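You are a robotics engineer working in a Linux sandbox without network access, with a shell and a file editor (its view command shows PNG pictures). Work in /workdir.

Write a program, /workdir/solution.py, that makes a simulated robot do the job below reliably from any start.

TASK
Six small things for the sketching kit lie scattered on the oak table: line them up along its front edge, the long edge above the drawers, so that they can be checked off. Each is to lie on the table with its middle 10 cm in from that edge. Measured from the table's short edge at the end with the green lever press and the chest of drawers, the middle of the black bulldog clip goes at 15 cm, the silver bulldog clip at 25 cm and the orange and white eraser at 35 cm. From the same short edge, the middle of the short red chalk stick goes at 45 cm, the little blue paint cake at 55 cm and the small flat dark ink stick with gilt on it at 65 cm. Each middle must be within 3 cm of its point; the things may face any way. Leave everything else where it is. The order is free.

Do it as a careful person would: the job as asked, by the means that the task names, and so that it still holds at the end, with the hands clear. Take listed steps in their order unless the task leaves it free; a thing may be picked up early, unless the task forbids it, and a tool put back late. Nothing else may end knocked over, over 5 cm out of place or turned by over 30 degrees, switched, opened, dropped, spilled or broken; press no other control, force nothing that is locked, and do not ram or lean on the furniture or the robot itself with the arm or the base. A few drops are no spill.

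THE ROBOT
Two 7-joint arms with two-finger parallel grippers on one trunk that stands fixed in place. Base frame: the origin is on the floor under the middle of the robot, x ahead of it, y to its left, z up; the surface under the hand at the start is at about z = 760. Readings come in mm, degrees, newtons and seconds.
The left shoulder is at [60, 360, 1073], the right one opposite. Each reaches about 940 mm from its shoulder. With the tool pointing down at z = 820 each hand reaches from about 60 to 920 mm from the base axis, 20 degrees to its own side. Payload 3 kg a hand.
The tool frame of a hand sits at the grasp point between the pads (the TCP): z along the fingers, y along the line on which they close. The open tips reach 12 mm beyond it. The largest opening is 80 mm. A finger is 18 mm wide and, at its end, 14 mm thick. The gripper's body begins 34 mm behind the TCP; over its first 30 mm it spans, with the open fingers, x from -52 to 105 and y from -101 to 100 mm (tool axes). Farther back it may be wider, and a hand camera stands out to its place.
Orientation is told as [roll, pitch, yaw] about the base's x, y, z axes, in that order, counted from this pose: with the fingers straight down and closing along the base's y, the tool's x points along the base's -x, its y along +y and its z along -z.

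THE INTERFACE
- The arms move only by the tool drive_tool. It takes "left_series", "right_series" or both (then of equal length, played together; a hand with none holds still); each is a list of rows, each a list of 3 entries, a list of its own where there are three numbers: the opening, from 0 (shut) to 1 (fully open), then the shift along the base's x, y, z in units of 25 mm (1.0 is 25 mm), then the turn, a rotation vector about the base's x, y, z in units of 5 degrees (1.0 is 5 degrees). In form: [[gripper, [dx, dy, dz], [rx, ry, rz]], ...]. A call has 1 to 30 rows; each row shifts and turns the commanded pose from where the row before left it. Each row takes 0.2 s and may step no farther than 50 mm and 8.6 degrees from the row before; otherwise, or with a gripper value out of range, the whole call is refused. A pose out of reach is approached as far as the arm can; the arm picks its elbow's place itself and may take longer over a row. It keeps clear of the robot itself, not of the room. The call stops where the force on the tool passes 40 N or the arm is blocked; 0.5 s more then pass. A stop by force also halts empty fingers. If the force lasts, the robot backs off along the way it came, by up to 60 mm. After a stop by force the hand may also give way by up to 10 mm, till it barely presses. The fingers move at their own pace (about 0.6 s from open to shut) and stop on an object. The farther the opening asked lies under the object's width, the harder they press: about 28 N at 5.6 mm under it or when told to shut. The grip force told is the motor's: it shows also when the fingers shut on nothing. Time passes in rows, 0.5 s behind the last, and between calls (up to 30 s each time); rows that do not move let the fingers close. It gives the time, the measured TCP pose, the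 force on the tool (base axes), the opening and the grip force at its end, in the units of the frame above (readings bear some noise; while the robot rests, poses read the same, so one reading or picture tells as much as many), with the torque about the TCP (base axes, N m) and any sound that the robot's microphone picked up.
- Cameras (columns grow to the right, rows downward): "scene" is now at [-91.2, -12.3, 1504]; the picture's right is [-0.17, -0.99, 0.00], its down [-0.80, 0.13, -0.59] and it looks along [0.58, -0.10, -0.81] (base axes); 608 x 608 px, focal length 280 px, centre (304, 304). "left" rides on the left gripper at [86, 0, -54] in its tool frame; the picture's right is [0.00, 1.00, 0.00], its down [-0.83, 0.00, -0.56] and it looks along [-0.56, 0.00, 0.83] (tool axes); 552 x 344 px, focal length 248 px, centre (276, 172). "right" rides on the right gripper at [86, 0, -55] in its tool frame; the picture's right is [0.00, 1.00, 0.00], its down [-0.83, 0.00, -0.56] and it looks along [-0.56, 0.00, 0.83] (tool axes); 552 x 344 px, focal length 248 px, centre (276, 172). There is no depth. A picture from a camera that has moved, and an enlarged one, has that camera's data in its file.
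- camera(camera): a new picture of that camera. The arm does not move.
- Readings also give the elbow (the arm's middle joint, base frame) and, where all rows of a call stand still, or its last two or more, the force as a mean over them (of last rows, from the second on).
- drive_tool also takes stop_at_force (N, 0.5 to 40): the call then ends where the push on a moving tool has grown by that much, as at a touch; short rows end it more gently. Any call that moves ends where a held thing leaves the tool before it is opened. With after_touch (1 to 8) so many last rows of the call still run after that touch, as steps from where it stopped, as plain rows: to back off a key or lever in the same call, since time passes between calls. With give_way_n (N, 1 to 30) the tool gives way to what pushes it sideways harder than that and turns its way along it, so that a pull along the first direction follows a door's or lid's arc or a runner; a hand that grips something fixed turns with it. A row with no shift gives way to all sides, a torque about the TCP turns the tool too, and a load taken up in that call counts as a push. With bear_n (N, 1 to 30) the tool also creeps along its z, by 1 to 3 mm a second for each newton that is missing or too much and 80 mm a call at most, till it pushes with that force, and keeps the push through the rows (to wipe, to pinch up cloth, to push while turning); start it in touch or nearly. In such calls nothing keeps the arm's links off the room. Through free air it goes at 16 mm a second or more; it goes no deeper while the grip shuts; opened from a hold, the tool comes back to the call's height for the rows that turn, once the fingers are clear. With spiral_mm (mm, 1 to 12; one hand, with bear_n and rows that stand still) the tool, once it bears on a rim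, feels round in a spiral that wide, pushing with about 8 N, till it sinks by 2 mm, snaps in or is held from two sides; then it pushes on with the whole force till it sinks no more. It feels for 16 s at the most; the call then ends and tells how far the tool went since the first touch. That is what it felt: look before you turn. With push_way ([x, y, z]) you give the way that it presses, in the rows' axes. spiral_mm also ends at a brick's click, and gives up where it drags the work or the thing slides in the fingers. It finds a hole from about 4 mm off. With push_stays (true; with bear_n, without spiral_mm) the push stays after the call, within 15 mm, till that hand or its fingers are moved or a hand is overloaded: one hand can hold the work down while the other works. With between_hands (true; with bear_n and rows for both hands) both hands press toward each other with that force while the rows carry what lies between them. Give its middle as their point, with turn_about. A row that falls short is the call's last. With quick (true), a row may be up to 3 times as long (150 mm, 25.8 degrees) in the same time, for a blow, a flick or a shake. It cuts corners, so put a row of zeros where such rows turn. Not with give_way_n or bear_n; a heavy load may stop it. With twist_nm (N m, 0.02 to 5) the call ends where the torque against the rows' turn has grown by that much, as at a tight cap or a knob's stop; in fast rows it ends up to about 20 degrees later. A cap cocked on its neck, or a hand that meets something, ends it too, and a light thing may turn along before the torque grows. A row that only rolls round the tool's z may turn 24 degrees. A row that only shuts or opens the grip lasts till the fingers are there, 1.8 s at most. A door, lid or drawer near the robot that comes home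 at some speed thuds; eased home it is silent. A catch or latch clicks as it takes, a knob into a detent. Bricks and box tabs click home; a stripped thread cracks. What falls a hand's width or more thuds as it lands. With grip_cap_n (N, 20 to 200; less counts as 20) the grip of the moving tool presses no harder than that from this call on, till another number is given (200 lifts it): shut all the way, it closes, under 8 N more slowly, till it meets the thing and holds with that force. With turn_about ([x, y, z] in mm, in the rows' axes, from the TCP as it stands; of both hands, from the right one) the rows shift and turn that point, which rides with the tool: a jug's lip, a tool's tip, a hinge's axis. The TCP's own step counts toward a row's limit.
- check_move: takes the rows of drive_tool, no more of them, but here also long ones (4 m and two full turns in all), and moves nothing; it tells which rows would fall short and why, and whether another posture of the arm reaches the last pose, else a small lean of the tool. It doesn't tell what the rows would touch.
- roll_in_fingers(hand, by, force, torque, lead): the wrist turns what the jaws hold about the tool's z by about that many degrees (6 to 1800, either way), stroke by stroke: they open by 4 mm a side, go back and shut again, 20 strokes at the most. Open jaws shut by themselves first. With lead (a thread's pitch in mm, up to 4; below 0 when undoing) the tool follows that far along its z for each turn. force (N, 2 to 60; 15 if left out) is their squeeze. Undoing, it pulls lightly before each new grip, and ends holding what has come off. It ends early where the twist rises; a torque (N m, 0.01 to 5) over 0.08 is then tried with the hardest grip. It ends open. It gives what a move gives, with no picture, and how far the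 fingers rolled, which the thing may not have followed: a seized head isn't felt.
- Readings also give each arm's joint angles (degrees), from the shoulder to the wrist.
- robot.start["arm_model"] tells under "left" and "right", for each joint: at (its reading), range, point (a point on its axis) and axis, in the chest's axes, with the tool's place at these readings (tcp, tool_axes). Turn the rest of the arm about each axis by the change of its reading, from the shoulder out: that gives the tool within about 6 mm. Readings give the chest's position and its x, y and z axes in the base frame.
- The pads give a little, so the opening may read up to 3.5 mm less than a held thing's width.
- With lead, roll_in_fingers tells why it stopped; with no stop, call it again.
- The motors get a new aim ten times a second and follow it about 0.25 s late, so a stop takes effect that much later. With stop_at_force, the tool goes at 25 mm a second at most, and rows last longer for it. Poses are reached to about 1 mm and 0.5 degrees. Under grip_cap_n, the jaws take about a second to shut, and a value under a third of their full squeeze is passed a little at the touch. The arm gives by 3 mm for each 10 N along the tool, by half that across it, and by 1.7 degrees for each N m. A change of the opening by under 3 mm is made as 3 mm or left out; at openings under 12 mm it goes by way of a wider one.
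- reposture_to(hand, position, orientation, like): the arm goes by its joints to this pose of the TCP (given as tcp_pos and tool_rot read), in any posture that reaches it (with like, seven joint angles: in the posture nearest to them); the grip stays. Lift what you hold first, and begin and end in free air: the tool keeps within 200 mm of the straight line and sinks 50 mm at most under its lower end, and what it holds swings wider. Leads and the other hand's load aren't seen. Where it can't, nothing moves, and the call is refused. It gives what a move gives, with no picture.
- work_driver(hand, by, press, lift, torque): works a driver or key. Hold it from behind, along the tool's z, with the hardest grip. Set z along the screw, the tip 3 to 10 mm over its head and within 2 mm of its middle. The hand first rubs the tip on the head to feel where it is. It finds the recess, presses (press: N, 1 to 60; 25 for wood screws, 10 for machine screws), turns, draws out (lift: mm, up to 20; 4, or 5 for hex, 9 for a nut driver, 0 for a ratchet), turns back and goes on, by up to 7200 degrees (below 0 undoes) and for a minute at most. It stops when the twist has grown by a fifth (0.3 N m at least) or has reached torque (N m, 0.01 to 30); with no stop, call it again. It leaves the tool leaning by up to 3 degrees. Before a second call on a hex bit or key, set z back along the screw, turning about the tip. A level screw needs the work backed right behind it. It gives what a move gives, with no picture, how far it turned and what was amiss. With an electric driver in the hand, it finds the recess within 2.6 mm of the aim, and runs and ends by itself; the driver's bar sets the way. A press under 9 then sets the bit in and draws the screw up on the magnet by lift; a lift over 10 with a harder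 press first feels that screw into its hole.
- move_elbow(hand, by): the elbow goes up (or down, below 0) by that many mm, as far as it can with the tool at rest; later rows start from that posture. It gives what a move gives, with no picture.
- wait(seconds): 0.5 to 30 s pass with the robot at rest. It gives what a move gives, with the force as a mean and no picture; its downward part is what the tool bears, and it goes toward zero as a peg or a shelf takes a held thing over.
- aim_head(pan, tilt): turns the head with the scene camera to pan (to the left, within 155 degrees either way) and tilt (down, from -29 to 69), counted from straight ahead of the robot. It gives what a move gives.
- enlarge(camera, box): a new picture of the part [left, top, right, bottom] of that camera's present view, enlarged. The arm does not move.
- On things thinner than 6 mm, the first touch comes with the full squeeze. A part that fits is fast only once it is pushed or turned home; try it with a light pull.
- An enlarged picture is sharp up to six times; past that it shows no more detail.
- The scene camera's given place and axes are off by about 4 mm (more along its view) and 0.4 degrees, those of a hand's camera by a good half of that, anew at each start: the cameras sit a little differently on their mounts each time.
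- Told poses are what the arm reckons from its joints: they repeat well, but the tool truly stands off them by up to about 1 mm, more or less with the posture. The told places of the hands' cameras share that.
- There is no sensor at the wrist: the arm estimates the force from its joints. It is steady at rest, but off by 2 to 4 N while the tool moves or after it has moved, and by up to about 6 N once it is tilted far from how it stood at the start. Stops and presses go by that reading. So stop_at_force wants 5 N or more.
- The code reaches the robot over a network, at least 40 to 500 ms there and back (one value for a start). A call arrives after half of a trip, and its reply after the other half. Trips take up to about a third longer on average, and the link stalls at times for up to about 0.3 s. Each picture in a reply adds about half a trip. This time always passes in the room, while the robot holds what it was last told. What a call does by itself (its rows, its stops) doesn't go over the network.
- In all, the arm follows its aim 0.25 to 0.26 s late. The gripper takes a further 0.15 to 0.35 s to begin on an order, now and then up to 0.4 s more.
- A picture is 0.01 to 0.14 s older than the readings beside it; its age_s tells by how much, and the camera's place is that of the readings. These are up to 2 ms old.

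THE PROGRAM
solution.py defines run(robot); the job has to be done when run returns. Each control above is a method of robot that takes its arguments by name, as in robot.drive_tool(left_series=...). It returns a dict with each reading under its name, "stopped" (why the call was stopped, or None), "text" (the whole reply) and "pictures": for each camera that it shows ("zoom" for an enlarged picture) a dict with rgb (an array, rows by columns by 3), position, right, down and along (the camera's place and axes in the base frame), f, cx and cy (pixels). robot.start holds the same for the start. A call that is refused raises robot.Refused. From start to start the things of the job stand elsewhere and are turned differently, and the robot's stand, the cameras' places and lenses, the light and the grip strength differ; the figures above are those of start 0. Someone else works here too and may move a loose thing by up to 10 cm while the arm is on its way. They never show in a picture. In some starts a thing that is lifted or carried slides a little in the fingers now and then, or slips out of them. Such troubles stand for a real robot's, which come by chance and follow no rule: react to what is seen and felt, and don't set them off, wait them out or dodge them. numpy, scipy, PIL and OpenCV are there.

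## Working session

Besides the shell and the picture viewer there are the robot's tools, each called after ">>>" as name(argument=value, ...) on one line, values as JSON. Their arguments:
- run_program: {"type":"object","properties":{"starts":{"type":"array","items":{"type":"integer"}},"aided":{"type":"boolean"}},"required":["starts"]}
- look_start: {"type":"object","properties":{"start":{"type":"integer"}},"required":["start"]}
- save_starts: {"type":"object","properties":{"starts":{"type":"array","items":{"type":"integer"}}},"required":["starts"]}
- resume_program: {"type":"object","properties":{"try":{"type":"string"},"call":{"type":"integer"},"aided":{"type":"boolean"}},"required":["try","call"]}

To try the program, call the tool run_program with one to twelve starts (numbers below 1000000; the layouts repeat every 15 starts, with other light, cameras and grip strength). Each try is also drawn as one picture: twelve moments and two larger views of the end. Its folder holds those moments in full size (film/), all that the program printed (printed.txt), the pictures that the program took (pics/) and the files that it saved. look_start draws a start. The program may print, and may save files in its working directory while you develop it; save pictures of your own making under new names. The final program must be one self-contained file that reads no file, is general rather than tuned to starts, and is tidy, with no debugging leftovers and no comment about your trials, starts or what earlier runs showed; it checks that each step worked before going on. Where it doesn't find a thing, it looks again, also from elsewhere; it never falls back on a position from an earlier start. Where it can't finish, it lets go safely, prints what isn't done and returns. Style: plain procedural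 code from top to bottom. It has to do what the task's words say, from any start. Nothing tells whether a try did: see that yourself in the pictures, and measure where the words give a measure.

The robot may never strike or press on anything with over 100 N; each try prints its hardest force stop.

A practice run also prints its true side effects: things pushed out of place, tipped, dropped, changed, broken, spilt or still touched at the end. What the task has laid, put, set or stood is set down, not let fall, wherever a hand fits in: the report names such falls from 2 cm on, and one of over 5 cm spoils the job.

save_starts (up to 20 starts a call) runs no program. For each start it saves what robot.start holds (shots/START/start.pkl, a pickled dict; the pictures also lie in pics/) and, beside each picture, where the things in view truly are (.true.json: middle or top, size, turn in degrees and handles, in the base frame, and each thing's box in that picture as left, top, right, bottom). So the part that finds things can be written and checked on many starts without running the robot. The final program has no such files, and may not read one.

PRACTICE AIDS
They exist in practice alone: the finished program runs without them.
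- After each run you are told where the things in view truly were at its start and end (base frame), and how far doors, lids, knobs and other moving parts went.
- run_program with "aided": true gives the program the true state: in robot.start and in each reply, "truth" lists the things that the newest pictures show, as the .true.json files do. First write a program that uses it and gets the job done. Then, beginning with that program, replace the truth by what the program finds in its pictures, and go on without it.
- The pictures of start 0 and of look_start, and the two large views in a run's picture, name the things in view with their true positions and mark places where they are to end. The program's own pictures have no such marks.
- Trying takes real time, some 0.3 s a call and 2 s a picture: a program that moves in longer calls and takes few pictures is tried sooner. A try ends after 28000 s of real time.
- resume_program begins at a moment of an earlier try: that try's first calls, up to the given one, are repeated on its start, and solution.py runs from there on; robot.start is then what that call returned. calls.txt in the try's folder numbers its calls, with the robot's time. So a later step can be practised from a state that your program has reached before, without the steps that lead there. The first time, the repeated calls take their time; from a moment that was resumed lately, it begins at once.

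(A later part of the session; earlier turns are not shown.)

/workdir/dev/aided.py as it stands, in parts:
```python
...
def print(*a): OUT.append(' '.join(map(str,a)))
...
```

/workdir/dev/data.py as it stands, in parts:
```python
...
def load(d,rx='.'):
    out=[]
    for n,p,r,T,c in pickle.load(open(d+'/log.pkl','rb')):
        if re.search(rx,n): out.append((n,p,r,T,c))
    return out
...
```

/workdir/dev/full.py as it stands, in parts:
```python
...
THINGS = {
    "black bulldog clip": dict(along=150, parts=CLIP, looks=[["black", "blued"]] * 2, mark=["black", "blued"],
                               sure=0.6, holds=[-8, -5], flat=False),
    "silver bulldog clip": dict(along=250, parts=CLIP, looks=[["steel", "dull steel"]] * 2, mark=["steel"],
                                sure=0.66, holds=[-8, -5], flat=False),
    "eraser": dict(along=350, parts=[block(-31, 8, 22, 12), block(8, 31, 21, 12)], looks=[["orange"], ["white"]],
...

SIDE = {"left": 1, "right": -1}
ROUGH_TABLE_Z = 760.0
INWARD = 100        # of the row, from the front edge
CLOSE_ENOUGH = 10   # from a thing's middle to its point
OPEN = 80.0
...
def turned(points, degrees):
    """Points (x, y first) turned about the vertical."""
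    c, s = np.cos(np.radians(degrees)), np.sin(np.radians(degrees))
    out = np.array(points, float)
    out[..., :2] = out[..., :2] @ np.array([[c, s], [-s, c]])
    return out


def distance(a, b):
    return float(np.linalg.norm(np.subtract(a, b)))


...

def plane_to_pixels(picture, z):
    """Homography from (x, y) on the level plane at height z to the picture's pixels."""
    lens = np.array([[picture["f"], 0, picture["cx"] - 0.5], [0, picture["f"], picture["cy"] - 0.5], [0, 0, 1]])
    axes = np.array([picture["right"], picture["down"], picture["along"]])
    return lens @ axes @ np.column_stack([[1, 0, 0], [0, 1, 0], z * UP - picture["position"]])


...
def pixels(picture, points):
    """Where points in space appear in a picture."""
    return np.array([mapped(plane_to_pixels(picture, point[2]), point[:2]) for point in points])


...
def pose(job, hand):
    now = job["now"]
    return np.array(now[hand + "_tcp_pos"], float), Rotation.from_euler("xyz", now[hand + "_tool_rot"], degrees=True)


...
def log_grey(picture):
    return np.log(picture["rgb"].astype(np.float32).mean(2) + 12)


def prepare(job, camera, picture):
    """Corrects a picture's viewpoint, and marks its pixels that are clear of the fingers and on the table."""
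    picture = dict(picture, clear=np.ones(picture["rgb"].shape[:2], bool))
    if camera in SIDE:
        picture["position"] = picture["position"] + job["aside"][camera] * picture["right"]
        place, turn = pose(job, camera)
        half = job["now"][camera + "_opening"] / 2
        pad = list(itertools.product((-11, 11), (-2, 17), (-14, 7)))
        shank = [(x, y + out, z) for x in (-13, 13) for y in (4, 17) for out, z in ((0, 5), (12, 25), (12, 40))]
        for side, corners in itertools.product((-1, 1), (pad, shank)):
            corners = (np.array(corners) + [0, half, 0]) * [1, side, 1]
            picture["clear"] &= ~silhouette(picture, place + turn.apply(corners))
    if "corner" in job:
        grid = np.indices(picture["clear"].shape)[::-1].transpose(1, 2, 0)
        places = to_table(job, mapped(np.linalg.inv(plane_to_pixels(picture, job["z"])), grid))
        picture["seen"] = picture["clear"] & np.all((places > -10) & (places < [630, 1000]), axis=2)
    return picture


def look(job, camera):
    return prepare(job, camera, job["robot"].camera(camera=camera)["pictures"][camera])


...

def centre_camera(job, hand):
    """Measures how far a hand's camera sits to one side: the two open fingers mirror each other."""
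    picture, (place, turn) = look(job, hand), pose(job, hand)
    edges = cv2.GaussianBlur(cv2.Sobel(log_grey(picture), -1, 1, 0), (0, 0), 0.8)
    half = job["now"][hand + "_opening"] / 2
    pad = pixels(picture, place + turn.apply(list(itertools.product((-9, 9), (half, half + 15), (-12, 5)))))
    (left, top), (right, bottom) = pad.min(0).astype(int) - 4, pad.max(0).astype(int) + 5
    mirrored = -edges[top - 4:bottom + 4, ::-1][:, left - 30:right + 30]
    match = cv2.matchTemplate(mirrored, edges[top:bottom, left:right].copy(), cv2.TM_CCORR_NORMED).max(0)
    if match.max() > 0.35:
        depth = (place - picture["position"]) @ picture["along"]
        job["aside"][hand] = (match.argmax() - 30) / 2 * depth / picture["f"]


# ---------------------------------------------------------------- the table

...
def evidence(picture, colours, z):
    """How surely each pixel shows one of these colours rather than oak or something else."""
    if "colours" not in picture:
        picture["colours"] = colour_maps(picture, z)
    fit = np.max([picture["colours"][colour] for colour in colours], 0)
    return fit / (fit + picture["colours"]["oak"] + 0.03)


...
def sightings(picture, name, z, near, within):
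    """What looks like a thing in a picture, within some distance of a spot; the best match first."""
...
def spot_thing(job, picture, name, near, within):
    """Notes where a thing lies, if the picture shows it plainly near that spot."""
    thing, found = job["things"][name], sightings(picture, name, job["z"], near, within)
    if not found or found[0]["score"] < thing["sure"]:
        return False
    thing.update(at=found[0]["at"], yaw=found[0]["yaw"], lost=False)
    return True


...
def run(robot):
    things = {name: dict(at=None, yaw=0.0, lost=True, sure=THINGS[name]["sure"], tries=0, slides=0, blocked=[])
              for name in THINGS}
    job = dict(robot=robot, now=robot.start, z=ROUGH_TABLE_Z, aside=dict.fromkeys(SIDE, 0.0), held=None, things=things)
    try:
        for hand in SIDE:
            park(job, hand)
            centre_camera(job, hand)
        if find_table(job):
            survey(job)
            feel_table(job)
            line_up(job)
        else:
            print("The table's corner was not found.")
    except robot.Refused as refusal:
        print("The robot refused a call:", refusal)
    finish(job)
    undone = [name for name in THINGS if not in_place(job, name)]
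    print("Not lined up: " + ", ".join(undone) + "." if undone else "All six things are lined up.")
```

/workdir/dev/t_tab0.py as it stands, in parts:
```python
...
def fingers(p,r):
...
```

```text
truly, at the end (base frame, mm): bulldog clip middle [449.0, -300.0, 765.0], turned 0.0 degrees; oak table front strip top [475.0, 350.0, 760.0], turned -90.0 degrees; bulldog clip middle [449.0, -199.0, 765.0], turned 1.0 degrees; eraser middle [448.0, -100.0, 766.0], turned -179.0 degrees; red chalk middle [446.0, -2.0, 764.0], turned -90.0 degrees; cobalt blue cake middle [446.0, 99.0, 764.0], turned 0.0 degrees; gilt ink stick middle [437.0, 198.0, 764.0], turned -90.0 degrees; bulldog clip jaw middle [446.0, -300.0, 771.0], turned to -0.0 degrees (shut 0.0, open 32.0); embosser lever middle [717.0, -310.0, 969.0], turned to -0.0 degrees (shut 0.0, open 50.0); bulldog clip jaw middle [446.0, -199.0, 771.0], turned to -0.0 degrees (shut 0.0, open 32.0); blotted card middle [658.0, -340.0, 761.0], turned -87.0 degrees; quill pen middle [684.0, 339.0, 763.0], turned -91.0 degrees
truly, parts that move: embosser lever turns from 0 (shut) to 50 (open) degrees: -0 at the start, -0 to -0 on the way, -0 at the end; bulldog clip jaw turns from 0 (shut) to 32 (open) degrees: -0 at the start, -0 to -0 on the way, -0 at the end; bulldog clip jaw turns from 0 (shut) to 32 (open) degrees: -0 at the start, -0 to -0 on the way, -0 at the end; embossing die slides from 0 (shut) to 12 (open) mm: 0 at the start, 0 to 0 on the way, 0 at the end; bulldog clip jaw turns from 0 (shut) to 32 (open) degrees: -0 at the start, -0 to -0 on the way, -0 at the end; supply drawer slides from 0 (shut) to 320 (open) mm: 0 at the start, 0 to 0 on the way, 0 at the end; bulldog clip jaw turns from 0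 (shut) to 32 (open) degrees: -0 at the start, -0 to -0 on the way, -0 at the end; bulldog clip jaw turns from 0 (shut) to 32 (open) degrees: -0 at the start, -0 to -0 on the way, -0 at the end
z 760.1 corner [352.5, -449.9] 0.00 {left=0.38 right=0.94} tries [1, 3, 1, 1, 2, 1] slides [0, 0, 0, 0, 0, 0] blocked [0, 0, 0, 0, 0, 0]
All six things are lined up.

start 29: the program ran to its end; ended at 300 s after 148 calls; force stops 0; side effects: none; picture: runs/012_start29/film.png
truly, at the start (base frame, mm): bulldog clip middle [482.0, -207.0, 765.0], turned 96.0 degrees; oak table front strip top [475.0, 300.0, 760.0], turned -90.0 degrees; bulldog clip middle [534.0, -335.0, 765.0], turned -138.0 degrees; eraser middle [599.0, 30.0, 766.0], turned -90.0 degrees; red chalk middle [597.0, -157.0, 764.0], turned -90.0 degrees; cobalt blue cake middle [538.0, 85.0, 764.0], turned -51.0 degrees; gilt ink stick middle [735.0, 158.0, 764.0], turned -90.0 degrees; embosser lever middle [717.0, -360.0, 969.0], turned to -0.0 degrees (shut 0.0, open 50.0); bulldog clip jaw middle [537.0, -333.0, 771.0], turned to -0.0 degrees (shut 0.0, open 32.0); bulldog clip jaw middle [482.0, -210.0, 771.0], turned to -0.0 degrees (shut 0.0, open 32.0); brown pencil stub middle [696.0, 283.0, 762.0], turned -92.0 degrees; quill pen middle [684.0, 289.0, 763.0], turned -91.0 degrees; fine red brush middle [709.0, 289.0, 761.0], turned -91.0 degrees; right ribbon tab middle [778.0, 216.0, 763.0], turned to -1.0 degrees (shut 0.0, open 50.0); dip pen middle [725.0, 278.0, 764.0], turned -90.0 degrees; blotted card middle [658.0, -390.0, 761.0], turned -87.0 degrees
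truly, at the end (base frame, mm): bulldog clip middle [448.0, -351.0, 765.0], turned 0.0 degrees; oak table front strip top [475.0, 300.0, 760.0], turned -90.0 degrees; bulldog clip middle [449.0, -252.0, 765.0], turned 180.0 degrees; eraser middle [447.0, -153.0, 766.0], turned -180.0 degrees; red chalk middle [449.0, -50.0, 764.0], turned -89.0 degrees; cobalt blue cake middle [447.0, 46.0, 764.0], turned 0.0 degrees; gilt ink stick middle [448.0, 148.0, 764.0], turned -90.0 degrees; bulldog clip jaw middle [445.0, -351.0, 771.0], turned to -0.0 degrees (shut 0.0, open 32.0); embosser lever middle [717.0, -360.0, 969.0], turned to -0.0 degrees (shut 0.0, open 50.0); bulldog clip jaw middle [452.0, -252.0, 771.0], turned to -0.0 degrees (shut 0.0, open 32.0); blotted card middle [658.0, -390.0, 761.0], turned -87.0 degrees
truly, parts that move: embosser lever turns from 0 (shut) to 50 (open) degrees: -0 at the start, -0 to -0 on the way, -0 at the end; bulldog clip jaw turns from 0 (shut) to 32 (open) degrees: -0 at the start, -0 to -0 on the way, -0 at the end; bulldog clip jaw turns from 0 (shut) to 32 (open) degrees: -0 at the start, -0 to -0 on the way, -0 at the end; right ribbon tab turns from 0 (shut) to 50 (open) degrees: -1 at the start, -1 to -1 on the way, -1 at the end; embossing die slides from 0 (shut) to 12 (open) mm: 0 at the start, 0 to 0 on the way, 0 at the end; supply drawer slides from 0 (shut) to 320 (open) mm: 0 at the start, 0 to 0 on the way, 0 at the end; bulldog clip jaw turns from 0 (shut) to 32 (open) degrees: -0 at the start, -0 to -0 on the way, -0 at the end; bulldog clip jaw turns from 0 (shut) to 32 (open) degrees: -0 at the start, -0 to -0 on the way, -0 at the end
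z 759.7 corner [348.6, -502.1] 0.00 {left=0.38 right=1.13} tries [1, 1, 1, 1, 1, 1] slides [0, 0, 0, 0, 0, 0] blocked [0, 0, 0, 0, 0, 0]
All six things are lined up.
```

```bash
cd /workdir && cat > dev/brief.py <<'E'
import sys,re
# per work_on: name, what happened
for d in sys.argv[1:]:
    t=open(d+'/out.txt').read(); out=[]
    for blk in re.split(r'\n(?=work_on |check_row)',t)[1:]:
        head=blk.split('\n')[0]
        if head.startswith('check_row'): out.append('|'); continue
        nm=head.split()[1]; ev=''
        if 'search' in blk: ev+='S'
        if 'possible_grips' not in blk: ev+='m'
        elif 'hover' not in blk: ev+='p'
        if '/hover -> False' in blk: ev+='H'
        if '  slide' in blk: ev+='s'
        if '/take -> False' in blk: ev+='T'
        if 'left the tool' in blk: ev+='L'
        if 'passed its limit' in blk: ev+='F'
        if blk.count('  carry')>1: ev+='2'
        g=re.findall(r'grip_cap_n=20\} -> None at .*? op ([\d.]+)/([\d.]+)',blk)
        sc=re.findall(r'sightings  '+nm+r'.*?-> \[\{score=([\d.]+)',blk)
        out.append(nm[:3]+(':'+ev if ev else '')+('(%s %s)'%(g[0][1].split('.')[0],'/'.join(x[2:] for x in sc[-3:])) if g else ''))
    print(d.split('start')[1],' '.join(out))
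E
python3 dev/brief.py runs/011_* runs/012_*; awk '/^work_on  (silver|ink|blue)/{p=1} /^work_on  (black|eraser|red)/{p=0} p' runs/012_start28/out.txt | grep -E "work_on  |sightings  (silver|ink|blue)|carry|hover ->|stopped" | sed -e 's/ F \[[^]]*\]//' | cut -c1-200
```

```text
15 | bla(17 82/68/85) sil(17 78/75/83) era(17 80/84/81) red(16 64/71/69) blu(16 82/84/81) ink:s(0 65/67) ink(23 64/66/66) |
17 | bla(20 80/82/79) red(19 70/79/69) blu(19 79/70/79) sil(20 84/80/83) era(20 79/63/62) ink:s(16 60/61) ink(20 71/77/66) |
18 | bla(16 75/50/72) sil(16 85/90/82) era(16 81/64/60) red(16 64/75/68) blu(17 82/80/80) ink(25 70/65/68) |
19 | bla(17 78/86/78) sil(17 80/83/84) era(17 81/63/64) red(16 66/73/69) blu(18 82/86/81) ink(25 69/70/67) bla(17 77/82/78) |
20 | bla:2(19 80/87/80) sil(18 85/91/81) era(19 80/74/68) red(19 71/79/67) blu(16 82/83/81) ink(19 68/68/66) bla(19 80/86/80) |
21 | bla(18 81/65/80) sil(18 85/90/84) era(18 81/62/63) red(18 67/70/66) blu(20 83/87/83) ink:s(14 72/74) ink(18 72/76/69) |
22 | red:SHT bla(18 82/75/84) sil(18 75/72/80) era(21 79/57/60) blu(20 82/75/81) ink(19 70/58/68) red(20 70/73/63) |
23 | bla(16 80/70/81) sil(17 83/91/84) era(18 82/73/71) red(18 67/76/69) blu(18 81/77/81) ink(15 63/69/66) |
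24 | bla(16 82/87/81) sil(16 80/81/80) era(16 79/71/67) red(16 72/80/67) blu(17 79/79/78) ink(18 75/77/65) |
25 | red(19 75/79/74) bla(20 82/61/84) sil(19 83/78/84) era(19 82/63/64) blu(19 83/73/81) ink(18 74/75/69) |
26 | red(19 69/80/66) bla(21 84/66/85) sil(20 83/81/80) era(20 79/63/63) blu(21 81/67/80) ink(24 76/80/68) |
27 | bla:2(17 82/69/81) sil(18 84/82/84) era(17 79/73/68) red(18 69/75/65) blu(18 81/85/80) ink(20 72/78/66) bla(17 82/78/81) |
28 | sil:SL(17 81/84/84) red(17 68/68/64) bla(17 85/90/85) era(17 79/73/69) blu:HT ink(18 72/66/66) sil:2(17 84/85/81) blu(18 83/87/84) sil(18 82/85/80) |
29 | bla(19 82/87/80) sil(19 80/75/82) era(18 78/67/63) red(18 58/62/59) blu(18 83/84/83) ink(20 67/48/64) |
work_on  silver bulldog clip False 
    sightings  silver bulldog clip 760.10 [582.5, -299.9] 350  -> [{score=0.85 at=[545.5, -297.9] yaw=290.00} {score=0.85 at=[546.0, -297.9] yaw=290.00} {score=0.41 at=[829.0, -98.9] yaw=327.00}]
    sightings  silver bulldog clip 760.10 [582.5, 0.1] 350  -> [{score=0.57 at=[587.0, -1.9] yaw=175.50} {score=0.54 at=[679.0, -284.4] yaw=174.50} {score=0.49 at=[768.0, 301.1] yaw=100.00}]
    sightings  silver bulldog clip 760.10 [582.5, 300.1] 350  -> [{score=0.49 at=[776.5, 293.1] yaw=347.00} {score=0.49 at=[777.0, 293.1] yaw=348.50} {score=0.49 at=[777.5, 381.1] yaw=3.00}]
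    sightings  silver bulldog clip 760.10 [545.5, -297.9] 40  -> [{score=0.85 at=[548.0, -298.9] yaw=291.50}]
  sightings  silver bulldog clip 760.10 [548.0, -298.9] 110  -> [{score=0.81 at=[548.0, -298.4] yaw=291.50} {score=0.04 at=[652.0, -350.4] yaw=128.50}]
      sightings  silver bulldog clip 760.10 [548.0, -298.4] 12  -> [{score=0.84 at=[547.0, -300.9] yaw=290.00}]
    /hover -> True
    carry  right [[545.0, -293.0], [496.0, -248.0], [445.0, -200.0]] z21,21,21,21,21,21,21,21,21,21,21,21,21,21, [0.0, 0.0, 0.0]  -> None at [511.2, -262.5, 782.0] op 17.4/0.2 t 89.3 stopped in row 12
  sightings  silver bulldog clip 760.10 [519.2, -262.5] 110  -> [{score=0.84 at=[535.7, -279.0] yaw=297.00} {score=0.84 at=[535.7, -279.0] yaw=297.00}]
work_on  blue paint cake False 
  sightings  blue paint cake 760.10 [523.0, 223.6] 110  -> [{score=0.83 at=[521.5, 221.6] yaw=317.00}]
      sightings  blue paint cake 760.10 [521.5, 221.6] 12  -> []
    /hover -> False
work_on  ink stick False 
  sightings  ink stick 760.10 [800.0, 239.1] 110  -> [{score=0.72 at=[805.5, 239.1] yaw=180.00}]
      sightings  ink stick 760.10 [805.5, 239.1] 12  -> [{score=0.66 at=[814.0, 238.6] yaw=180.00}]
    /hover -> True
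    move  left [814.0, 238.6, 776.6] [0.0, -25.0, 0.0] 23.00 {step=2 stop_at_force=6} -> True at [814.8, 237.9, 776.3] op 22.6/0.1 t 248.3 stopped in row 13 (left hand): the force on the tool changed 
    carry  left [[815.0, 238.0], [632.0, 186.0], [453.0, 200.0]] z44,44,44,44,44,44,44,24,24,24,32,24,24,24, [0.0, -25.0, 0.0]  -> None at [452.9, 198.7, 784.4] op 9.6/18.7 t 256.5 
  sightings  blue paint cake 760.10 [521.5, 221.6] 110  -> [{score=0.83 at=[469.5, 153.6] yaw=325.50}]
  sightings  ink stick 760.10 [452.3, 198.9] 110  -> [{score=0.66 at=[442.8, 198.9] yaw=180.00}]
work_on  silver bulldog clip False 
  sightings  silver bulldog clip 760.10 [537.7, -278.0] 110  -> [{score=0.84 at=[535.2, -278.5] yaw=297.00} {score=0.83 at=[535.2, -278.5] yaw=298.50}]
      sightings  silver bulldog clip 760.10 [535.2, -278.5] 12  -> [{score=0.85 at=[533.2, -280.5] yaw=297.00}]
    /hover -> True
    carry  right [[530.0, -273.0], [507.0, -212.0], [445.0, -200.0]] z21,21,21,21,21,21,21,21,21,21,21,21,21,21, [0.0, 0.0, 0.0]  -> None at [444.5, -200.4, 781.6] op 31.2/16.6 t 294.4 
    move  right [444.5, -200.4, 773.9] [0.0, 0.0, 0.0] 0 {step=2 stop_at_force=6} -> False at [444.6, -200.4, 780.4] op 31.2/17.1 t 295.8 stopped in row 3 (right hand): the force on the tool changed b
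    carry  right [[445.0, -200.0], [488.0, -200.0], [535.0, -200.0]] z21,21,21,21,21,21,21,21,21,21,21,21,21,21, [0.0, 0.0, 0.0]  -> None at [533.6, -200.5, 781.8] op 31.2/17.1 t 302.4 
    move  right [533.6, -200.5, 773.9] [0.0, 0.0, 0.0] 0 {step=2 stop_at_force=6} -> False at [533.9, -200.7, 779.8] op 31.2/17.4 t 303.8 stopped in row 3 (right hand): the force on the tool changed b
  sightings  silver bulldog clip 760.10 [541.9, -200.7] 110  -> [{score=0.81 at=[543.9, -200.2] yaw=0.00} {score=0.81 at=[543.9, -200.2] yaw=1.50}]
work_on  blue paint cake False 
  sightings  blue paint cake 760.10 [469.5, 153.6] 110  -> [{score=0.83 at=[469.5, 154.6] yaw=324.00}]
  sightings  ink stick 760.10 [442.8, 198.9] 110  -> [{score=0.73 at=[443.3, 199.4] yaw=180.00}]
      sightings  blue paint cake 760.10 [469.5, 154.6] 12  -> [{score=0.87 at=[469.5, 151.1] yaw=323.00}]
    /hover -> True
    carry  left [[469.0, 150.0], [461.0, 126.0], [453.0, 100.0]] z28,28,28,21,21,21,21,21,21,21,21,21,21,21, [0.0, 0.0, 0.0]  -> None at [453.5, 99.5, 781.5] op 14.6/17.4 t 339.9 
    move  left [453.5, 99.5, 773.9] [0.0, 0.0, -0.0] 0 {step=2 stop_at_force=6} -> True at [453.3, 98.8, 774.6] op 14.6/17.6 t 341.7 stopped in row 5 (left hand): the force on the tool changed by as m
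  sightings  blue paint cake 760.10 [453.3, 98.8] 110  -> [{score=0.84 at=[451.8, 99.3] yaw=178.50}]
  sightings  ink stick 760.10 [443.3, 199.4] 110  -> [{score=0.77 at=[443.3, 200.9] yaw=180.00}]
work_on  silver bulldog clip True 
  sightings  silver bulldog clip 760.10 [543.9, -200.2] 110  -> [{score=0.82 at=[543.9, -200.2] yaw=1.50} {score=0.82 at=[544.4, -200.2] yaw=0.00}]
      sightings  silver bulldog clip 760.10 [543.9, -200.2] 12  -> [{score=0.85 at=[543.9, -200.2] yaw=0.00}]
    /hover -> True
    carry  right [[536.0, -200.0], [492.0, -200.0], [445.0, -200.0]] z21,21,21,21,21,21,21,21,21,21,21,21,21,21, [0.0, 0.0, 0.0]  -> None at [444.7, -199.8, 782.1] op 31.5/19.0 t 376.9 
  sightings  silver bulldog clip 760.10 [452.2, -199.9] 110  -> [{score=0.80 at=[451.7, -198.4] yaw=0.00} {score=0.80 at=[451.7, -198.4] yaw=0.00} {score=0.60 at=[429.2, -98.4] yaw=210.00}]
  sightings  silver bulldog clip 760.10 [451.7, -198.4] 110  -> [{score=0.80 at=[451.2, -198.9] yaw=0.00} {score=0.58 at=[428.7, -100.4] yaw=231.00}]
  sightings  blue paint cake 760.10 [451.8, 99.3] 110  -> [{score=0.84 at=[450.8, 99.3] yaw=180.00}]
  sightings  ink stick 760.10 [443.3, 200.9] 110  -> [{score=0.77 at=[442.8, 200.9] yaw=180.00}]
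```

```bash
cd /workdir && grep -n -A22 "^work_on  red chalk" runs/012_start22/out.txt | grep -E "sightings  red|pic|hover|search" | cut -c1-190 | head -22; grep -n "sightings  red" runs/012_start22/out.txt | head -5 | cut -c1-190; grep -n "sightings  silver" runs/012_start28/out.txt | head -5 | cut -c1-190; grep -B1 "sightings  ink" runs/012_start28/out.txt | grep pic; for s in 20 27; do grep -A2 -m1 "  carry" runs/012_start$s/out.txt | sed -e 's/z2[^ ]*//' | cut -c1-200;grep -A1 "  carry" runs/012_start$s/out.txt | sed -n 5p | cut -c1-200; done
```

```text
53-  search  red chalk 
55-    pic 11 scene
56-    pic 12 scene
57-    pic 13 scene
58-    pic 14 scene
59-    sightings  red chalk 760.00 [628.8, -302.2] 350  -> []
60-    sightings  red chalk 760.00 [628.8, -2.2] 350  -> [{score=0.68 at=[596.8, 49.3] yaw=268.50} {score=0.68 at=[596.8, 49.3] yaw=268.50} {score=0.37 at=[784.8, 263.3] yaw=270.00}]
61-    sightings  red chalk 760.00 [628.8, 297.8] 350  -> [{score=0.49 at=[596.8, 50.8] yaw=268.50} {score=0.49 at=[596.8, 50.8] yaw=268.50} {score=0.40 at=[783.8, 262.8] yaw=270.00}]
63-    pic 15 left
64-    pic 16 left
65-    sightings  red chalk 760.00 [596.8, 49.3] 40  -> [{score=0.67 at=[594.8, 48.3] yaw=270.00} {score=0.67 at=[594.8, 48.3] yaw=270.00} {score=0.58 at=[595.3, 54.3] yaw=268.50}]
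67-  /search -> True
69-  pic 17 left
71-  sightings  red chalk 760.00 [594.8, 48.3] 110  -> [{score=0.61 at=[595.8, 48.8] yaw=271.50} {score=0.61 at=[595.8, 48.8] yaw=271.50}]
74-  pic 18 left
258-  pic 46 left
261-  sightings  red chalk 760.00 [565.3, -32.2] 110  -> [{score=0.70 at=[563.8, -29.7] yaw=268.50} {score=0.70 at=[563.8, -29.7] yaw=268.50}]
264-  pic 47 left
266-  pic 48 left
270-    hover  left red chalk {hold=[0 0] spin=90 lean=0 width=62.00 opening=74.00 room=25.59 cost=1.69} 
273-      pic 49 left
274-      sightings  red chalk 760.00 [563.8, -29.7] 12  -> [{score=0.73 at=[564.3, -28.7] yaw=268.50} {score=0.73 at=[564.3, -28.7] yaw=268.50}]
26:sightings  red chalk 760.00 [628.8, -302.2] 350  -> []
27:sightings  red chalk 760.00 [628.8, -2.2] 350  -> [{score=0.68 at=[596.8, 49.3] yaw=268.50} {score=0.68 at=[596.8, 49.3] yaw=268.50} {score=0.37 at=[784.3, 262.3] yaw=270.00}]
28:sightings  red chalk 760.00 [628.8, 297.8] 350  -> [{score=0.50 at=[596.8, 50.8] yaw=268.50} {score=0.50 at=[596.8, 50.8] yaw=268.50} {score=0.40 at=[783.8, 262.3] yaw=270.00}]
49:  sightings  red chalk 760.00 [596.8, 49.3] 110  -> [{score=0.52 at=[596.8, 48.8] yaw=271.50} {score=0.52 at=[596.8, 48.8] yaw=271.50}]
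59:    sightings  red chalk 760.00 [628.8, -302.2] 350  -> []
20:sightings  silver bulldog clip 760.00 [582.5, -299.9] 350  -> [{score=0.85 at=[546.0, -297.9] yaw=290.00} {score=0.85 at=[546.0, -297.9] yaw=290.00} {score=0.40 at=[830.5, -99.4] yaw=327.
21:sightings  silver bulldog clip 760.00 [582.5, 0.1] 350  -> [{score=0.56 at=[587.0, -1.9] yaw=175.50} {score=0.54 at=[679.0, -284.4] yaw=176.00} {score=0.49 at=[768.5, 301.1] yaw=101.50}]
22:sightings  silver bulldog clip 760.00 [582.5, 300.1] 350  -> [{score=0.49 at=[777.0, 293.1] yaw=348.50} {score=0.49 at=[777.0, 293.1] yaw=348.50} {score=0.49 at=[777.5, 381.6] yaw=1.50}]
45:  sightings  silver bulldog clip 760.10 [546.0, -297.9] 110  -> [{score=0.65 at=[550.0, -299.9] yaw=288.50} {score=0.45 at=[633.5, -291.9] yaw=21.50}]
60:    sightings  silver bulldog clip 760.10 [582.5, -299.9] 350  -> [{score=0.85 at=[545.5, -297.9] yaw=290.00} {score=0.85 at=[546.0, -297.9] yaw=290.00} {score=0.41 at=[829.0, -98.9] yaw=
  pic 41 left
      pic 44 left
    carry  right [[476.0, -182.0], [460.0, -237.0], [442.0, -298.0]]  [0.0, 0.0, 0.0]  -> None at [440.6, -297.6, 781.3] F [-1.5, 0.8, -1.0] op 31.2/17.9 t 77.3 
    move  right [440.6, -297.6, 773.8] [0.0, -0.0, -0.0] 0 {step=2 stop_at_force=6} -> False at [440.6, -297.5, 779.9] F [-1.4, 0.4, -0.4] op 31.2/18.2 t 78.5 stopped in row 3 (right hand): the force 
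    route  black bulldog clip [440.6, -297.5] [532.2, -297.5]  -> [[441.0, -298.0], [485.0, -298.0], [532.0, -298.0]] z8,8,8,8,8,8,8,8,8,8,8,8,8,8,
    move  right [532.4, -297.5, 773.8] [0.0, -0.0, 0.0] 0 {step=2 stop_at_force=6} -> False at [532.5, -297.4, 779.9] F [-1.2, 0.6, -1.6] op 31.2/18.1 t 86.3 stopped in row 3 (right hand): the force o
    carry  right [[523.0, -129.0], [401.0, -157.0], [409.0, -298.0]]  [0.0, 0.0, 0.0]  -> None at [408.2, -298.7, 782.5] F [0.2, -0.7, -0.8] op 31.2/20.9 t 82.5 
    move  right [408.2, -298.7, 773.7] [0.0, -0.0, -0.0] 0 {step=2 stop_at_force=6} -> False at [408.7, -298.8, 778.4] F [-0.3, -0.6, 3.7] op 31.2/21.0 t 84.1 stopped in row 5 (right hand): the force 
    route  black bulldog clip [408.7, -298.8] [499.0, -298.3]  -> [[409.0, -299.0], [452.0, -299.0], [499.0, -298.0]] z8,8,8,8,8,8,8,8,8,8,8,8,8,8,
    move  right [497.6, -298.8, 773.7] [-0.0, 0.0, -0.0] 0 {step=2 stop_at_force=6} -> False at [498.4, -298.9, 778.8] F [1.1, -0.1, 2.9] op 31.2/21.0 t 92.3 stopped in row 5 (right hand): the force o
```

```bash
cd /workdir && python3 - <<'E'
import pickle,cv2,numpy as np,sys
sys.path.insert(0,'dev'); import full as F
L=pickle.load(open('runs/012_start28/pics.pkl','rb')); ims=[]
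for i in (41,44):
    p=L[i][1]; im=np.ascontiguousarray(p['rgb'][...,::-1]); c=F.pixels(p,[[800,238,764]])[0].astype(int); k=5
    big=cv2.resize(im,None,fx=k,fy=k,interpolation=cv2.INTER_CUBIC)
    q=F.pixels(p,F.turned(np.vstack(F.THINGS['ink stick']['parts']),0)+[800,238.5,760.1])
    cv2.polylines(big,[cv2.convexHull(((q+.5)*k).astype(np.int32))],True,(0,255,0),1)
    ev=cv2.resize((F.evidence(p,F.THINGS['ink stick']['looks'][0],760.1)*p['seen']*255).astype(np.uint8),None,fx=k,fy=k,interpolation=cv2.INTER_NEAREST)
    for a in (big,np.dstack([ev]*3)):
        a=np.pad(a,((400,400),(400,400),(0,0))); ims.append(a[c[1]*k+130:c[1]*k+670,c[0]*k+270:c[0]*k+530][::-1,::-1])
cv2.imwrite('view/t.png',np.hstack(ims))
E
```

```text
(no output)
```

View /workdir/view/t.png

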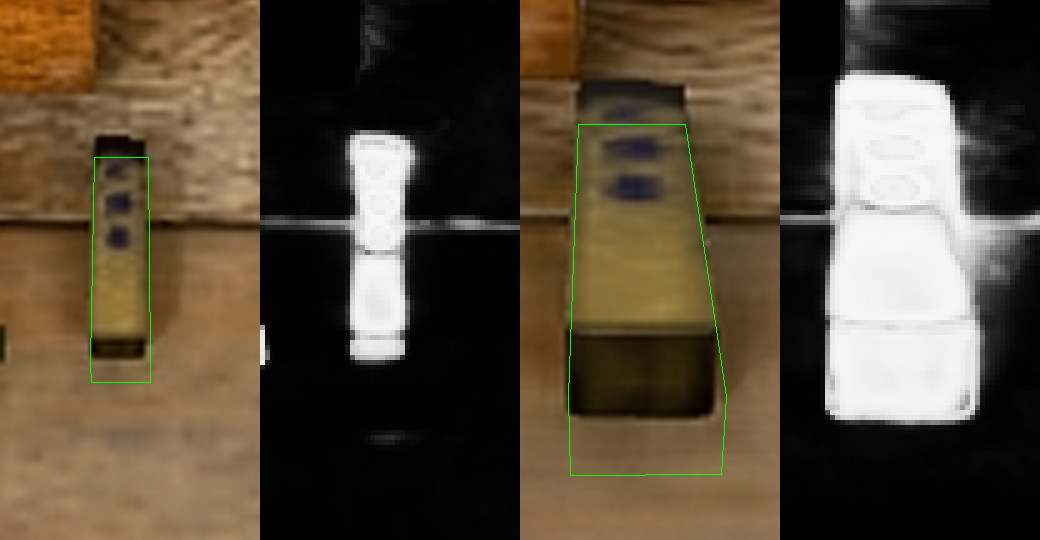

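```bash
cd /workdir && cat > dev/t_pad2.py <<'E'
import pickle,cv2,numpy as np,sys,glob,itertools
sys.path.insert(0,'dev'); import full as F
def pads():
    for d in sorted(glob.glob('runs/011_*')+glob.glob('runs/012_*')):
        L=pickle.load(open(d+'/pics.pkl','rb'))
        for i in (0,1): yield d.split('start')[1],L[i][0],L[i][1],L[i][2]
if __name__=='__main__':
    ims=[]
    for s,h,p,now in pads():
        if s not in('28','21','25','22'): continue
        place,turn=F.pose(dict(now=now),h); half=now[h+'_opening']/2
        im=np.ascontiguousarray(p['rgb'][...,::-1]); k=3
        big=cv2.resize(im,None,fx=k,fy=k,interpolation=cv2.INTER_CUBIC)
        for sd in(-1,1):
            q=F.pixels(p,place+turn.apply([(-9,sd*half,-12.3),(-9,sd*half,7),(9,sd*half,7),(9,sd*half,-12.3)]))
            cv2.polylines(big,[((q+.5)*k).astype(np.int32)],True,(0,255,0),1)
        a=np.hstack([big[210*k:330*k,110*k:200*k],big[210*k:330*k,352*k:442*k]]).copy(); cv2.putText(a,s+h,(200,20),0,.7,(0,255,255),2); ims.append(a)
    cv2.imwrite('view/t.png',np.vstack([np.hstack(ims[i:i+2]) for i in range(0,8,2)]))
E
python3 dev/t_pad2.py
```

```text
(no output)
```

View /workdir/view/t.png

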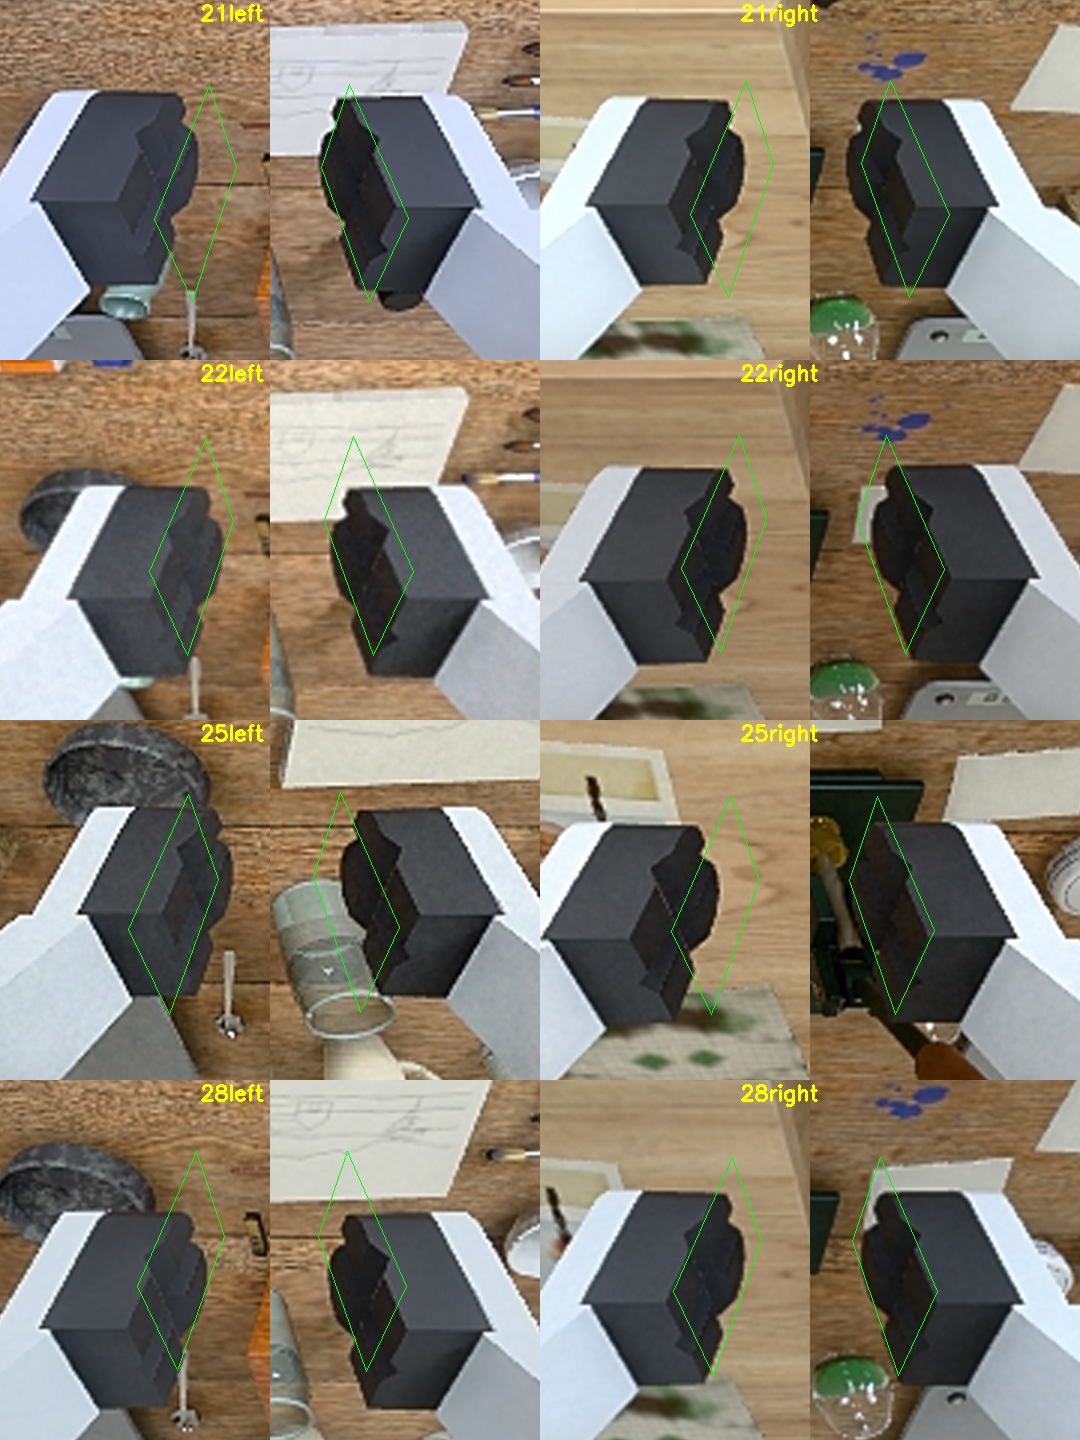

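```bash
cd /workdir && cat > dev/t_pad3.py <<'E'
import sys,itertools; sys.path.insert(0,'dev')
import numpy as np,cv2,full as F
from scipy import ndimage
from t_pad2 import pads
P=[]
for s,h,p,now in pads(): P.append((s,h,p,now))
def fit(p,now,h,RIM):
    place,turn=F.pose(dict(now=now),h); half=now[h+'_opening']/2
    slope=cv2.GaussianBlur(cv2.Sobel(F.log_grey(p),-1,1,0),(0,0),1.0)
    axes=np.array([p['right'],p['down'],p['along']])
    rim=np.vstack([np.linspace(a,b,14)[1:-1] for a,b in zip(RIM,RIM[1:])])+[0,half,0]
    offs=np.stack(np.meshgrid(*[np.arange(-9,9.1,0.4)]*3,indexing='ij'),-1).reshape(-1,3)
    score=0
    for side in(-1,1):
        q=(place+turn.apply(rim*[1,side,1])-p['position'])@axes.T-offs[:,None]
        at=q[...,:2]/q[...,2:]*p['f']+[p['cx']-.5,p['cy']-.5]
        score=score+side*ndimage.map_coordinates(slope,at[...,::-1].transpose(2,0,1),order=1).mean(1)/2
    return offs[score.argmax()],score.max()
s,h,p,now=[x for x in P if x[:2]==('28','right')][0]
place,turn=F.pose(dict(now=now),h)
def unproj(px,py,axis,val):
    u,v=(px-540)/3+110,(py-1080)/3+210
    d=turn.inv().apply(p['right']*(u-p['cx'])/p['f']+p['down']*(v-p['cy'])/p['f']+p['along']); o=turn.inv().apply(p['position']+0.94*p['right']-place)
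    q=o+d*(val-o[axis])/d[axis]; q[1]=abs(q[1])-now[h+'_opening']/2; return q
A=unproj(633,1193,0,-9); B=unproj(582,1303,0,-9); C=unproj(637,1380,2,B[2]); RIM=np.array([A,B,C]); print(RIM.round(1))
for it in range(2):
    R=[fit(p,now,h,RIM) for s,h,p,now in P]; O=np.array([r[0] for r in R]); print(O.mean(0).round(2),O.std(0).round(2),np.round([r[1] for r in R],2))
    ax=turn.inv().apply(np.array([p['right'],p['down'],p['along']])); RIM=RIM-(O.mean(0)*[0,1,1])@ax; print(RIM.round(1))
for (s,h,_,_),o in zip(P,O): print(s,h[0],o.round(1),end='; ')
E
python3 dev/t_pad3.py
```

```text
[[-9.   9.7 -6.5]
 [-9.   8.6  8.4]
 [ 7.5  7.6  8.4]]
[ 0.34  0.97 -1.19] [1.49 1.74 3.06] [2.33 2.28 2.21 2.47 2.28 2.28 2.32 2.14 2.19 2.15 2.07 2.47 2.12 2.29
 2.12 2.52 2.06 2.12 2.67 2.56 2.27 2.28 2.04 2.37 2.21 2.37 2.16 1.93]
[[-9.1  9.7 -8. ]
 [-9.1  8.6  6.8]
 [ 7.4  7.6  6.8]]
[0.37 0.   0.03] [1.51 1.72 3.08] [2.34 2.32 2.24 2.48 2.28 2.29 2.33 2.12 2.19 2.15 2.03 2.44 2.1  2.33
 2.11 2.48 2.09 2.12 2.65 2.53 2.27 2.3  2.05 2.37 2.23 2.38 2.12 1.95]
[[-9.2  9.7 -8. ]
 [-9.2  8.6  6.9]
 [ 7.4  7.6  6.9]]
15 l [ 0.6  0.6 -0.2]; 15 r [ 0.6 -0.2  5.4]; 17 l [ 0.6 -1.8 -5.4]; 17 r [ 1.4 -1.  -6.6]; 18 l [-1.   1.8 -0.6]; 18 r [ 1.   0.2 -5.8]; 19 l [-1.  -0.2 -0.6]; 19 r [-0.2 -0.6 -3. ]; 20 l [-0.6  1.  -0.6]; 20 r [-0.2  0.6 -1.4]; 21 l [3.  3.  3.8]; 21 r [ 3.   0.6 -0.6]; 22 l [ 0.2 -3.4 -0.2]; 22 r [ 0.6 -0.2  3. ]; 23 l [ 2.2 -0.2 -0.2]; 23 r [ 2.6 -0.6 -1.8]; 24 l [ 0.6  3.4 -1. ]; 24 r [-1.   3.4  3.8]; 25 l [-3.  1. -1.]; 25 r [2.6 1.  4.6]; 26 l [-1.8 -2.6 -3.8]; 26 r [ 0.2 -0.6  2.6]; 27 l [-1.4  0.2  0.2]; 27 r [-2.2 -0.6 -0.2]; 28 l [ 0.6 -4.2  1.8]; 28 r [ 0.6 -1.   1.4]; 29 l [0.6 0.2 3. ]; 29 r [1.8 0.2 4.2]; 
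```

```bash
cd /workdir && ls shots/3 shots/3/pics | head -20; cat > dev/t_cal.py <<'E'
import sys,re,glob,pickle,json; sys.path.insert(0,'dev')
import numpy as np,cv2,full as F
from scipy import ndimage
RIM=np.array([(-9.2,9.7,-8),(-9.2,8.6,6.9),(7.4,7.6,6.9)])
src=open('dev/t_pad3.py').read(); exec(src[src.index('def fit'):src.index("s,h,p,now=[x")])
N={'eraser':'eraser','red chalk':'red chalk','cobalt blue cake':'blue paint cake','gilt ink stick':'ink stick'}
E=[]
for d in sorted(glob.glob('runs/011_*')+glob.glob('runs/012_*')):
    s=int(d.split('start')[1]); T={}
    for f in glob.glob(f'shots/{s%15}/**/*.true.json',recursive=True):
        t=json.load(open(f)); t=t['things'] if isinstance(t,dict) else t
        for x in t:
            if x['name'] in N: T[N[x['name']]]=np.array(x['centre'][:2])
    L=pickle.load(open(d+'/pics.pkl','rb')); off={L[i][0]:fit(L[i][1],L[i][2],L[i][0],RIM)[0] for i in(0,1)}
    txt=open(d+'/out.txt').read()
    for m in re.finditer(r'pic (\d+) (left|right)\n +sightings  ([a-z ]+) [\d.]+ \[([-\d.]+), ([-\d.]+)\] 12 ',txt):
        i,h,name=int(m[1]),m[2],m[3]; at=np.array([float(m[4]),float(m[5])])
        if name not in T or F.distance(at,T[name])>10: continue
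        row=[]
        for j in (i-3,i):
            _,p,now,job=L[j]; raw=p['position']-job['aside'][h]*p['right']; turn=F.pose(dict(now=now),h)[1]; yaw=turn.as_euler('xyz',degrees=True)[2]
            for pos in (raw,p['position'],raw+off[h]@np.array([p['right'],p['down'],p['along']])):
                f=F.sightings(dict(p,position=pos),name,job['z'],T[name],18)
                row.append(F.turned(f[0]['at']-T[name],-yaw) if f else [np.nan]*2)
        E.append((s,name,np.array(row)))
A=np.array([e[2] for e in E]); print(len(E)); np.set_printoptions(suppress=True,linewidth=150)
for k,n in enumerate(['over raw','over mirror','over rim','hover raw','hover mirror','hover rim']): print(n,np.nanmean(A[:,k],0).round(1),np.nanstd(A[:,k],0).round(1),np.nanmax(np.abs(A[:,k]),0).round(1))
for name in N.values():
    B=np.array([e[2] for e in E if e[1]==name]); print(name,[(np.nanmean(B[:,k],0).round(1).tolist(),np.nanstd(B[:,k],0).round(1).tolist()) for k in(2,5)])
E
time python3 dev/t_cal.py
```

```text
shots/3:
pics
start.pkl

shots/3/pics:
000_left.json
000_left.png
000_left.true.json
000_right.json
000_right.png
000_right.true.json
000_scene.json
000_scene.png
000_scene.true.json
54
over raw [ 0.8 -0.2] [2.3 1.9] [5.5 4. ]
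over mirror [ 0.8 -0.6] [2.3 1.2] [5.5 3.5]
over rim [ 0.8 -0.2] [0.8 1. ] [2.5 2. ]
hover raw [ 1. -0.] [2.8 1.6] [8.5 3. ]
hover mirror [ 1.4 -0.4] [3.7 0.9] [13.5  2. ]
hover rim [1.1 0. ] [1.4 0.7] [6.  1.6]
eraser [([0.6, -1.3], [0.7, 0.5]), ([1.3, 0.0], [1.9, 0.9])]
red chalk [([0.9, 0.2], [0.7, 0.7]), ([1.0, 0.3], [0.7, 0.5])]
blue paint cake [([0.7, -0.0], [0.9, 0.7]), ([1.2, -0.1], [1.4, 0.9])]
ink stick [([1.0, 0.2], [0.7, 0.9]), ([1.1, -0.1], [1.3, 0.6])]
real	1m28.720s
user	1m25.777s
sys	0m3.217s
```

```bash
cd /workdir && cp dev/full.py dev/full_v2.py && python3 - <<'E'
s=open('dev/full.py').read()
def rep(a,b,n=1):
    global s
    assert s.count(a)==n,(s.count(a),a)
    s=s.replace(a,b)
def between(a,b,new):
    global s
    i=s.index(a); j=s.index(b,i); s=s[:i]+new+s[j:]
between('def centre_camera','# ---------------------------------------------------------------- the table','''def calibrate_camera(job, hand):
    """Measures how far a hand's camera sits off its told place, by where the black pads meet the white fingers."""
    picture, (place, turn) = look(job, hand), pose(job, hand)
    slope = cv2.GaussianBlur(cv2.Sobel(log_grey(picture), -1, 1, 0), (0, 0), 1)
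    rim = np.vstack([np.linspace(a, b, 14)[1:-1] for a, b in zip(PAD_RIM, PAD_RIM[1:])])
    rim[:, 1] += job["now"][hand + "_opening"] / 2
    offsets = np.array(list(itertools.product(np.arange(-11, 11.1, 0.5), repeat=3)))
    contrast = 0
    for side in (-1, 1):
        rays = (place + turn.apply(rim * [1, side, 1]) - picture["position"]) @ axes(picture).T - offsets[:, None]
        columns, rows = (picture["f"] * rays[..., i] / rays[..., 2] + picture[c] - 0.5 for i, c in enumerate(("cx", "cy")))
        contrast += side * ndimage.map_coordinates(slope, [rows, columns], order=1).mean(1)
    if contrast.max() > 2:
        job["offset"][hand] = offsets[contrast.argmax()]


''')
rep('''job["aside"][camera] * picture["right"]''','''job["offset"][camera] @ axes(picture)''')
rep('''def plane_to_pixels(picture, z):''','''def axes(picture):
    return np.array([picture["right"], picture["down"], picture["along"]])


def plane_to_pixels(picture, z):''')
rep('''    axes = np.array([picture["right"], picture["down"], picture["along"]])
    return lens @ axes @ np''','''    return lens @ axes(picture) @ np''')
rep('centre_camera(job, hand)\n','calibrate_camera(job, hand)\n')
rep('''    job = dict(robot=robot, now=robot.start, z=ROUGH_TABLE_Z, aside=dict.fromkeys(SIDE, 0.0), held=None, things=things)''','''    job = dict(robot=robot, now=robot.start, z=ROUGH_TABLE_Z, things=things, held=None,
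               offset={hand: np.zeros(3) for hand in SIDE})''')
rep('''SIDE = {"left": 1''','''# Where a finger's black pad meets its white shank: ahead of the TCP, outward from the pad's face, and up.
PAD_RIM = [(-9.8, 9.7, -8.4), (-9.8, 8.6, 6.5), (6.8, 7.6, 6.5)]

SIDE = {"left": 1''')
rep('''CLOSE_ENOUGH = 10   #''','''CLOSE_ENOUGH = 8    #''')
rep('''    """Notes where a thing lies, if the picture shows it plainly near that spot."""
    thing, found = job["things"][name], sightings(picture, name, job["z"], near, within)
    if not found or found[0]["score"] < thing["sure"]:
        return False
''','''    """Notes where a thing lies, if the picture shows it plainly near that spot, or fairly well right at it."""
    thing, found = job["things"][name], sightings(picture, name, job["z"], near, within)
    expected = found and not thing["lost"] and distance(found[0]["at"], thing["at"]) < 15
    if not found or found[0]["score"] < thing["sure"] * (0.8 if expected else 1):
        return False
''')
open('dev/full.py','w').write(s)
t=open('dev/trace.py').read().replace("job['aside']","job['offset']"); open('dev/trace.py','w').write(t)
E
grep -n "grip_cap_n" runs/011_start15/out.txt | tail -1; grep -n " 286.1 " -B1 runs/011_start15/calls.txt
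cat > solution.py <<'E'
S=[[0,0,0],[0,0,0]]
def run(robot):
    def g(mm,**k): return robot.drive_tool(left_series=[[mm/80,*S]],**k)
    for cap,n in ((20,24),(30,3),(200,3)):
        out=[]
        for i in range(n):
            g(17+i*0.3,grip_cap_n=cap); r=g(0,grip_cap_n=cap); out.append('%.1f/%.0f'%(r['left_opening'],r['left_grip_force']))
        print(cap,*out)
    g(20)
E
```

```text
264:    drive {grip_cap_n=20} -> None at [861.1, 272.7, 776.9] F [-0.5, -0.3, 1.2] op 9.8/23.3 t 286.1 
151-151 284.1 s drive_tool
152:152 286.1 s drive_tool
```

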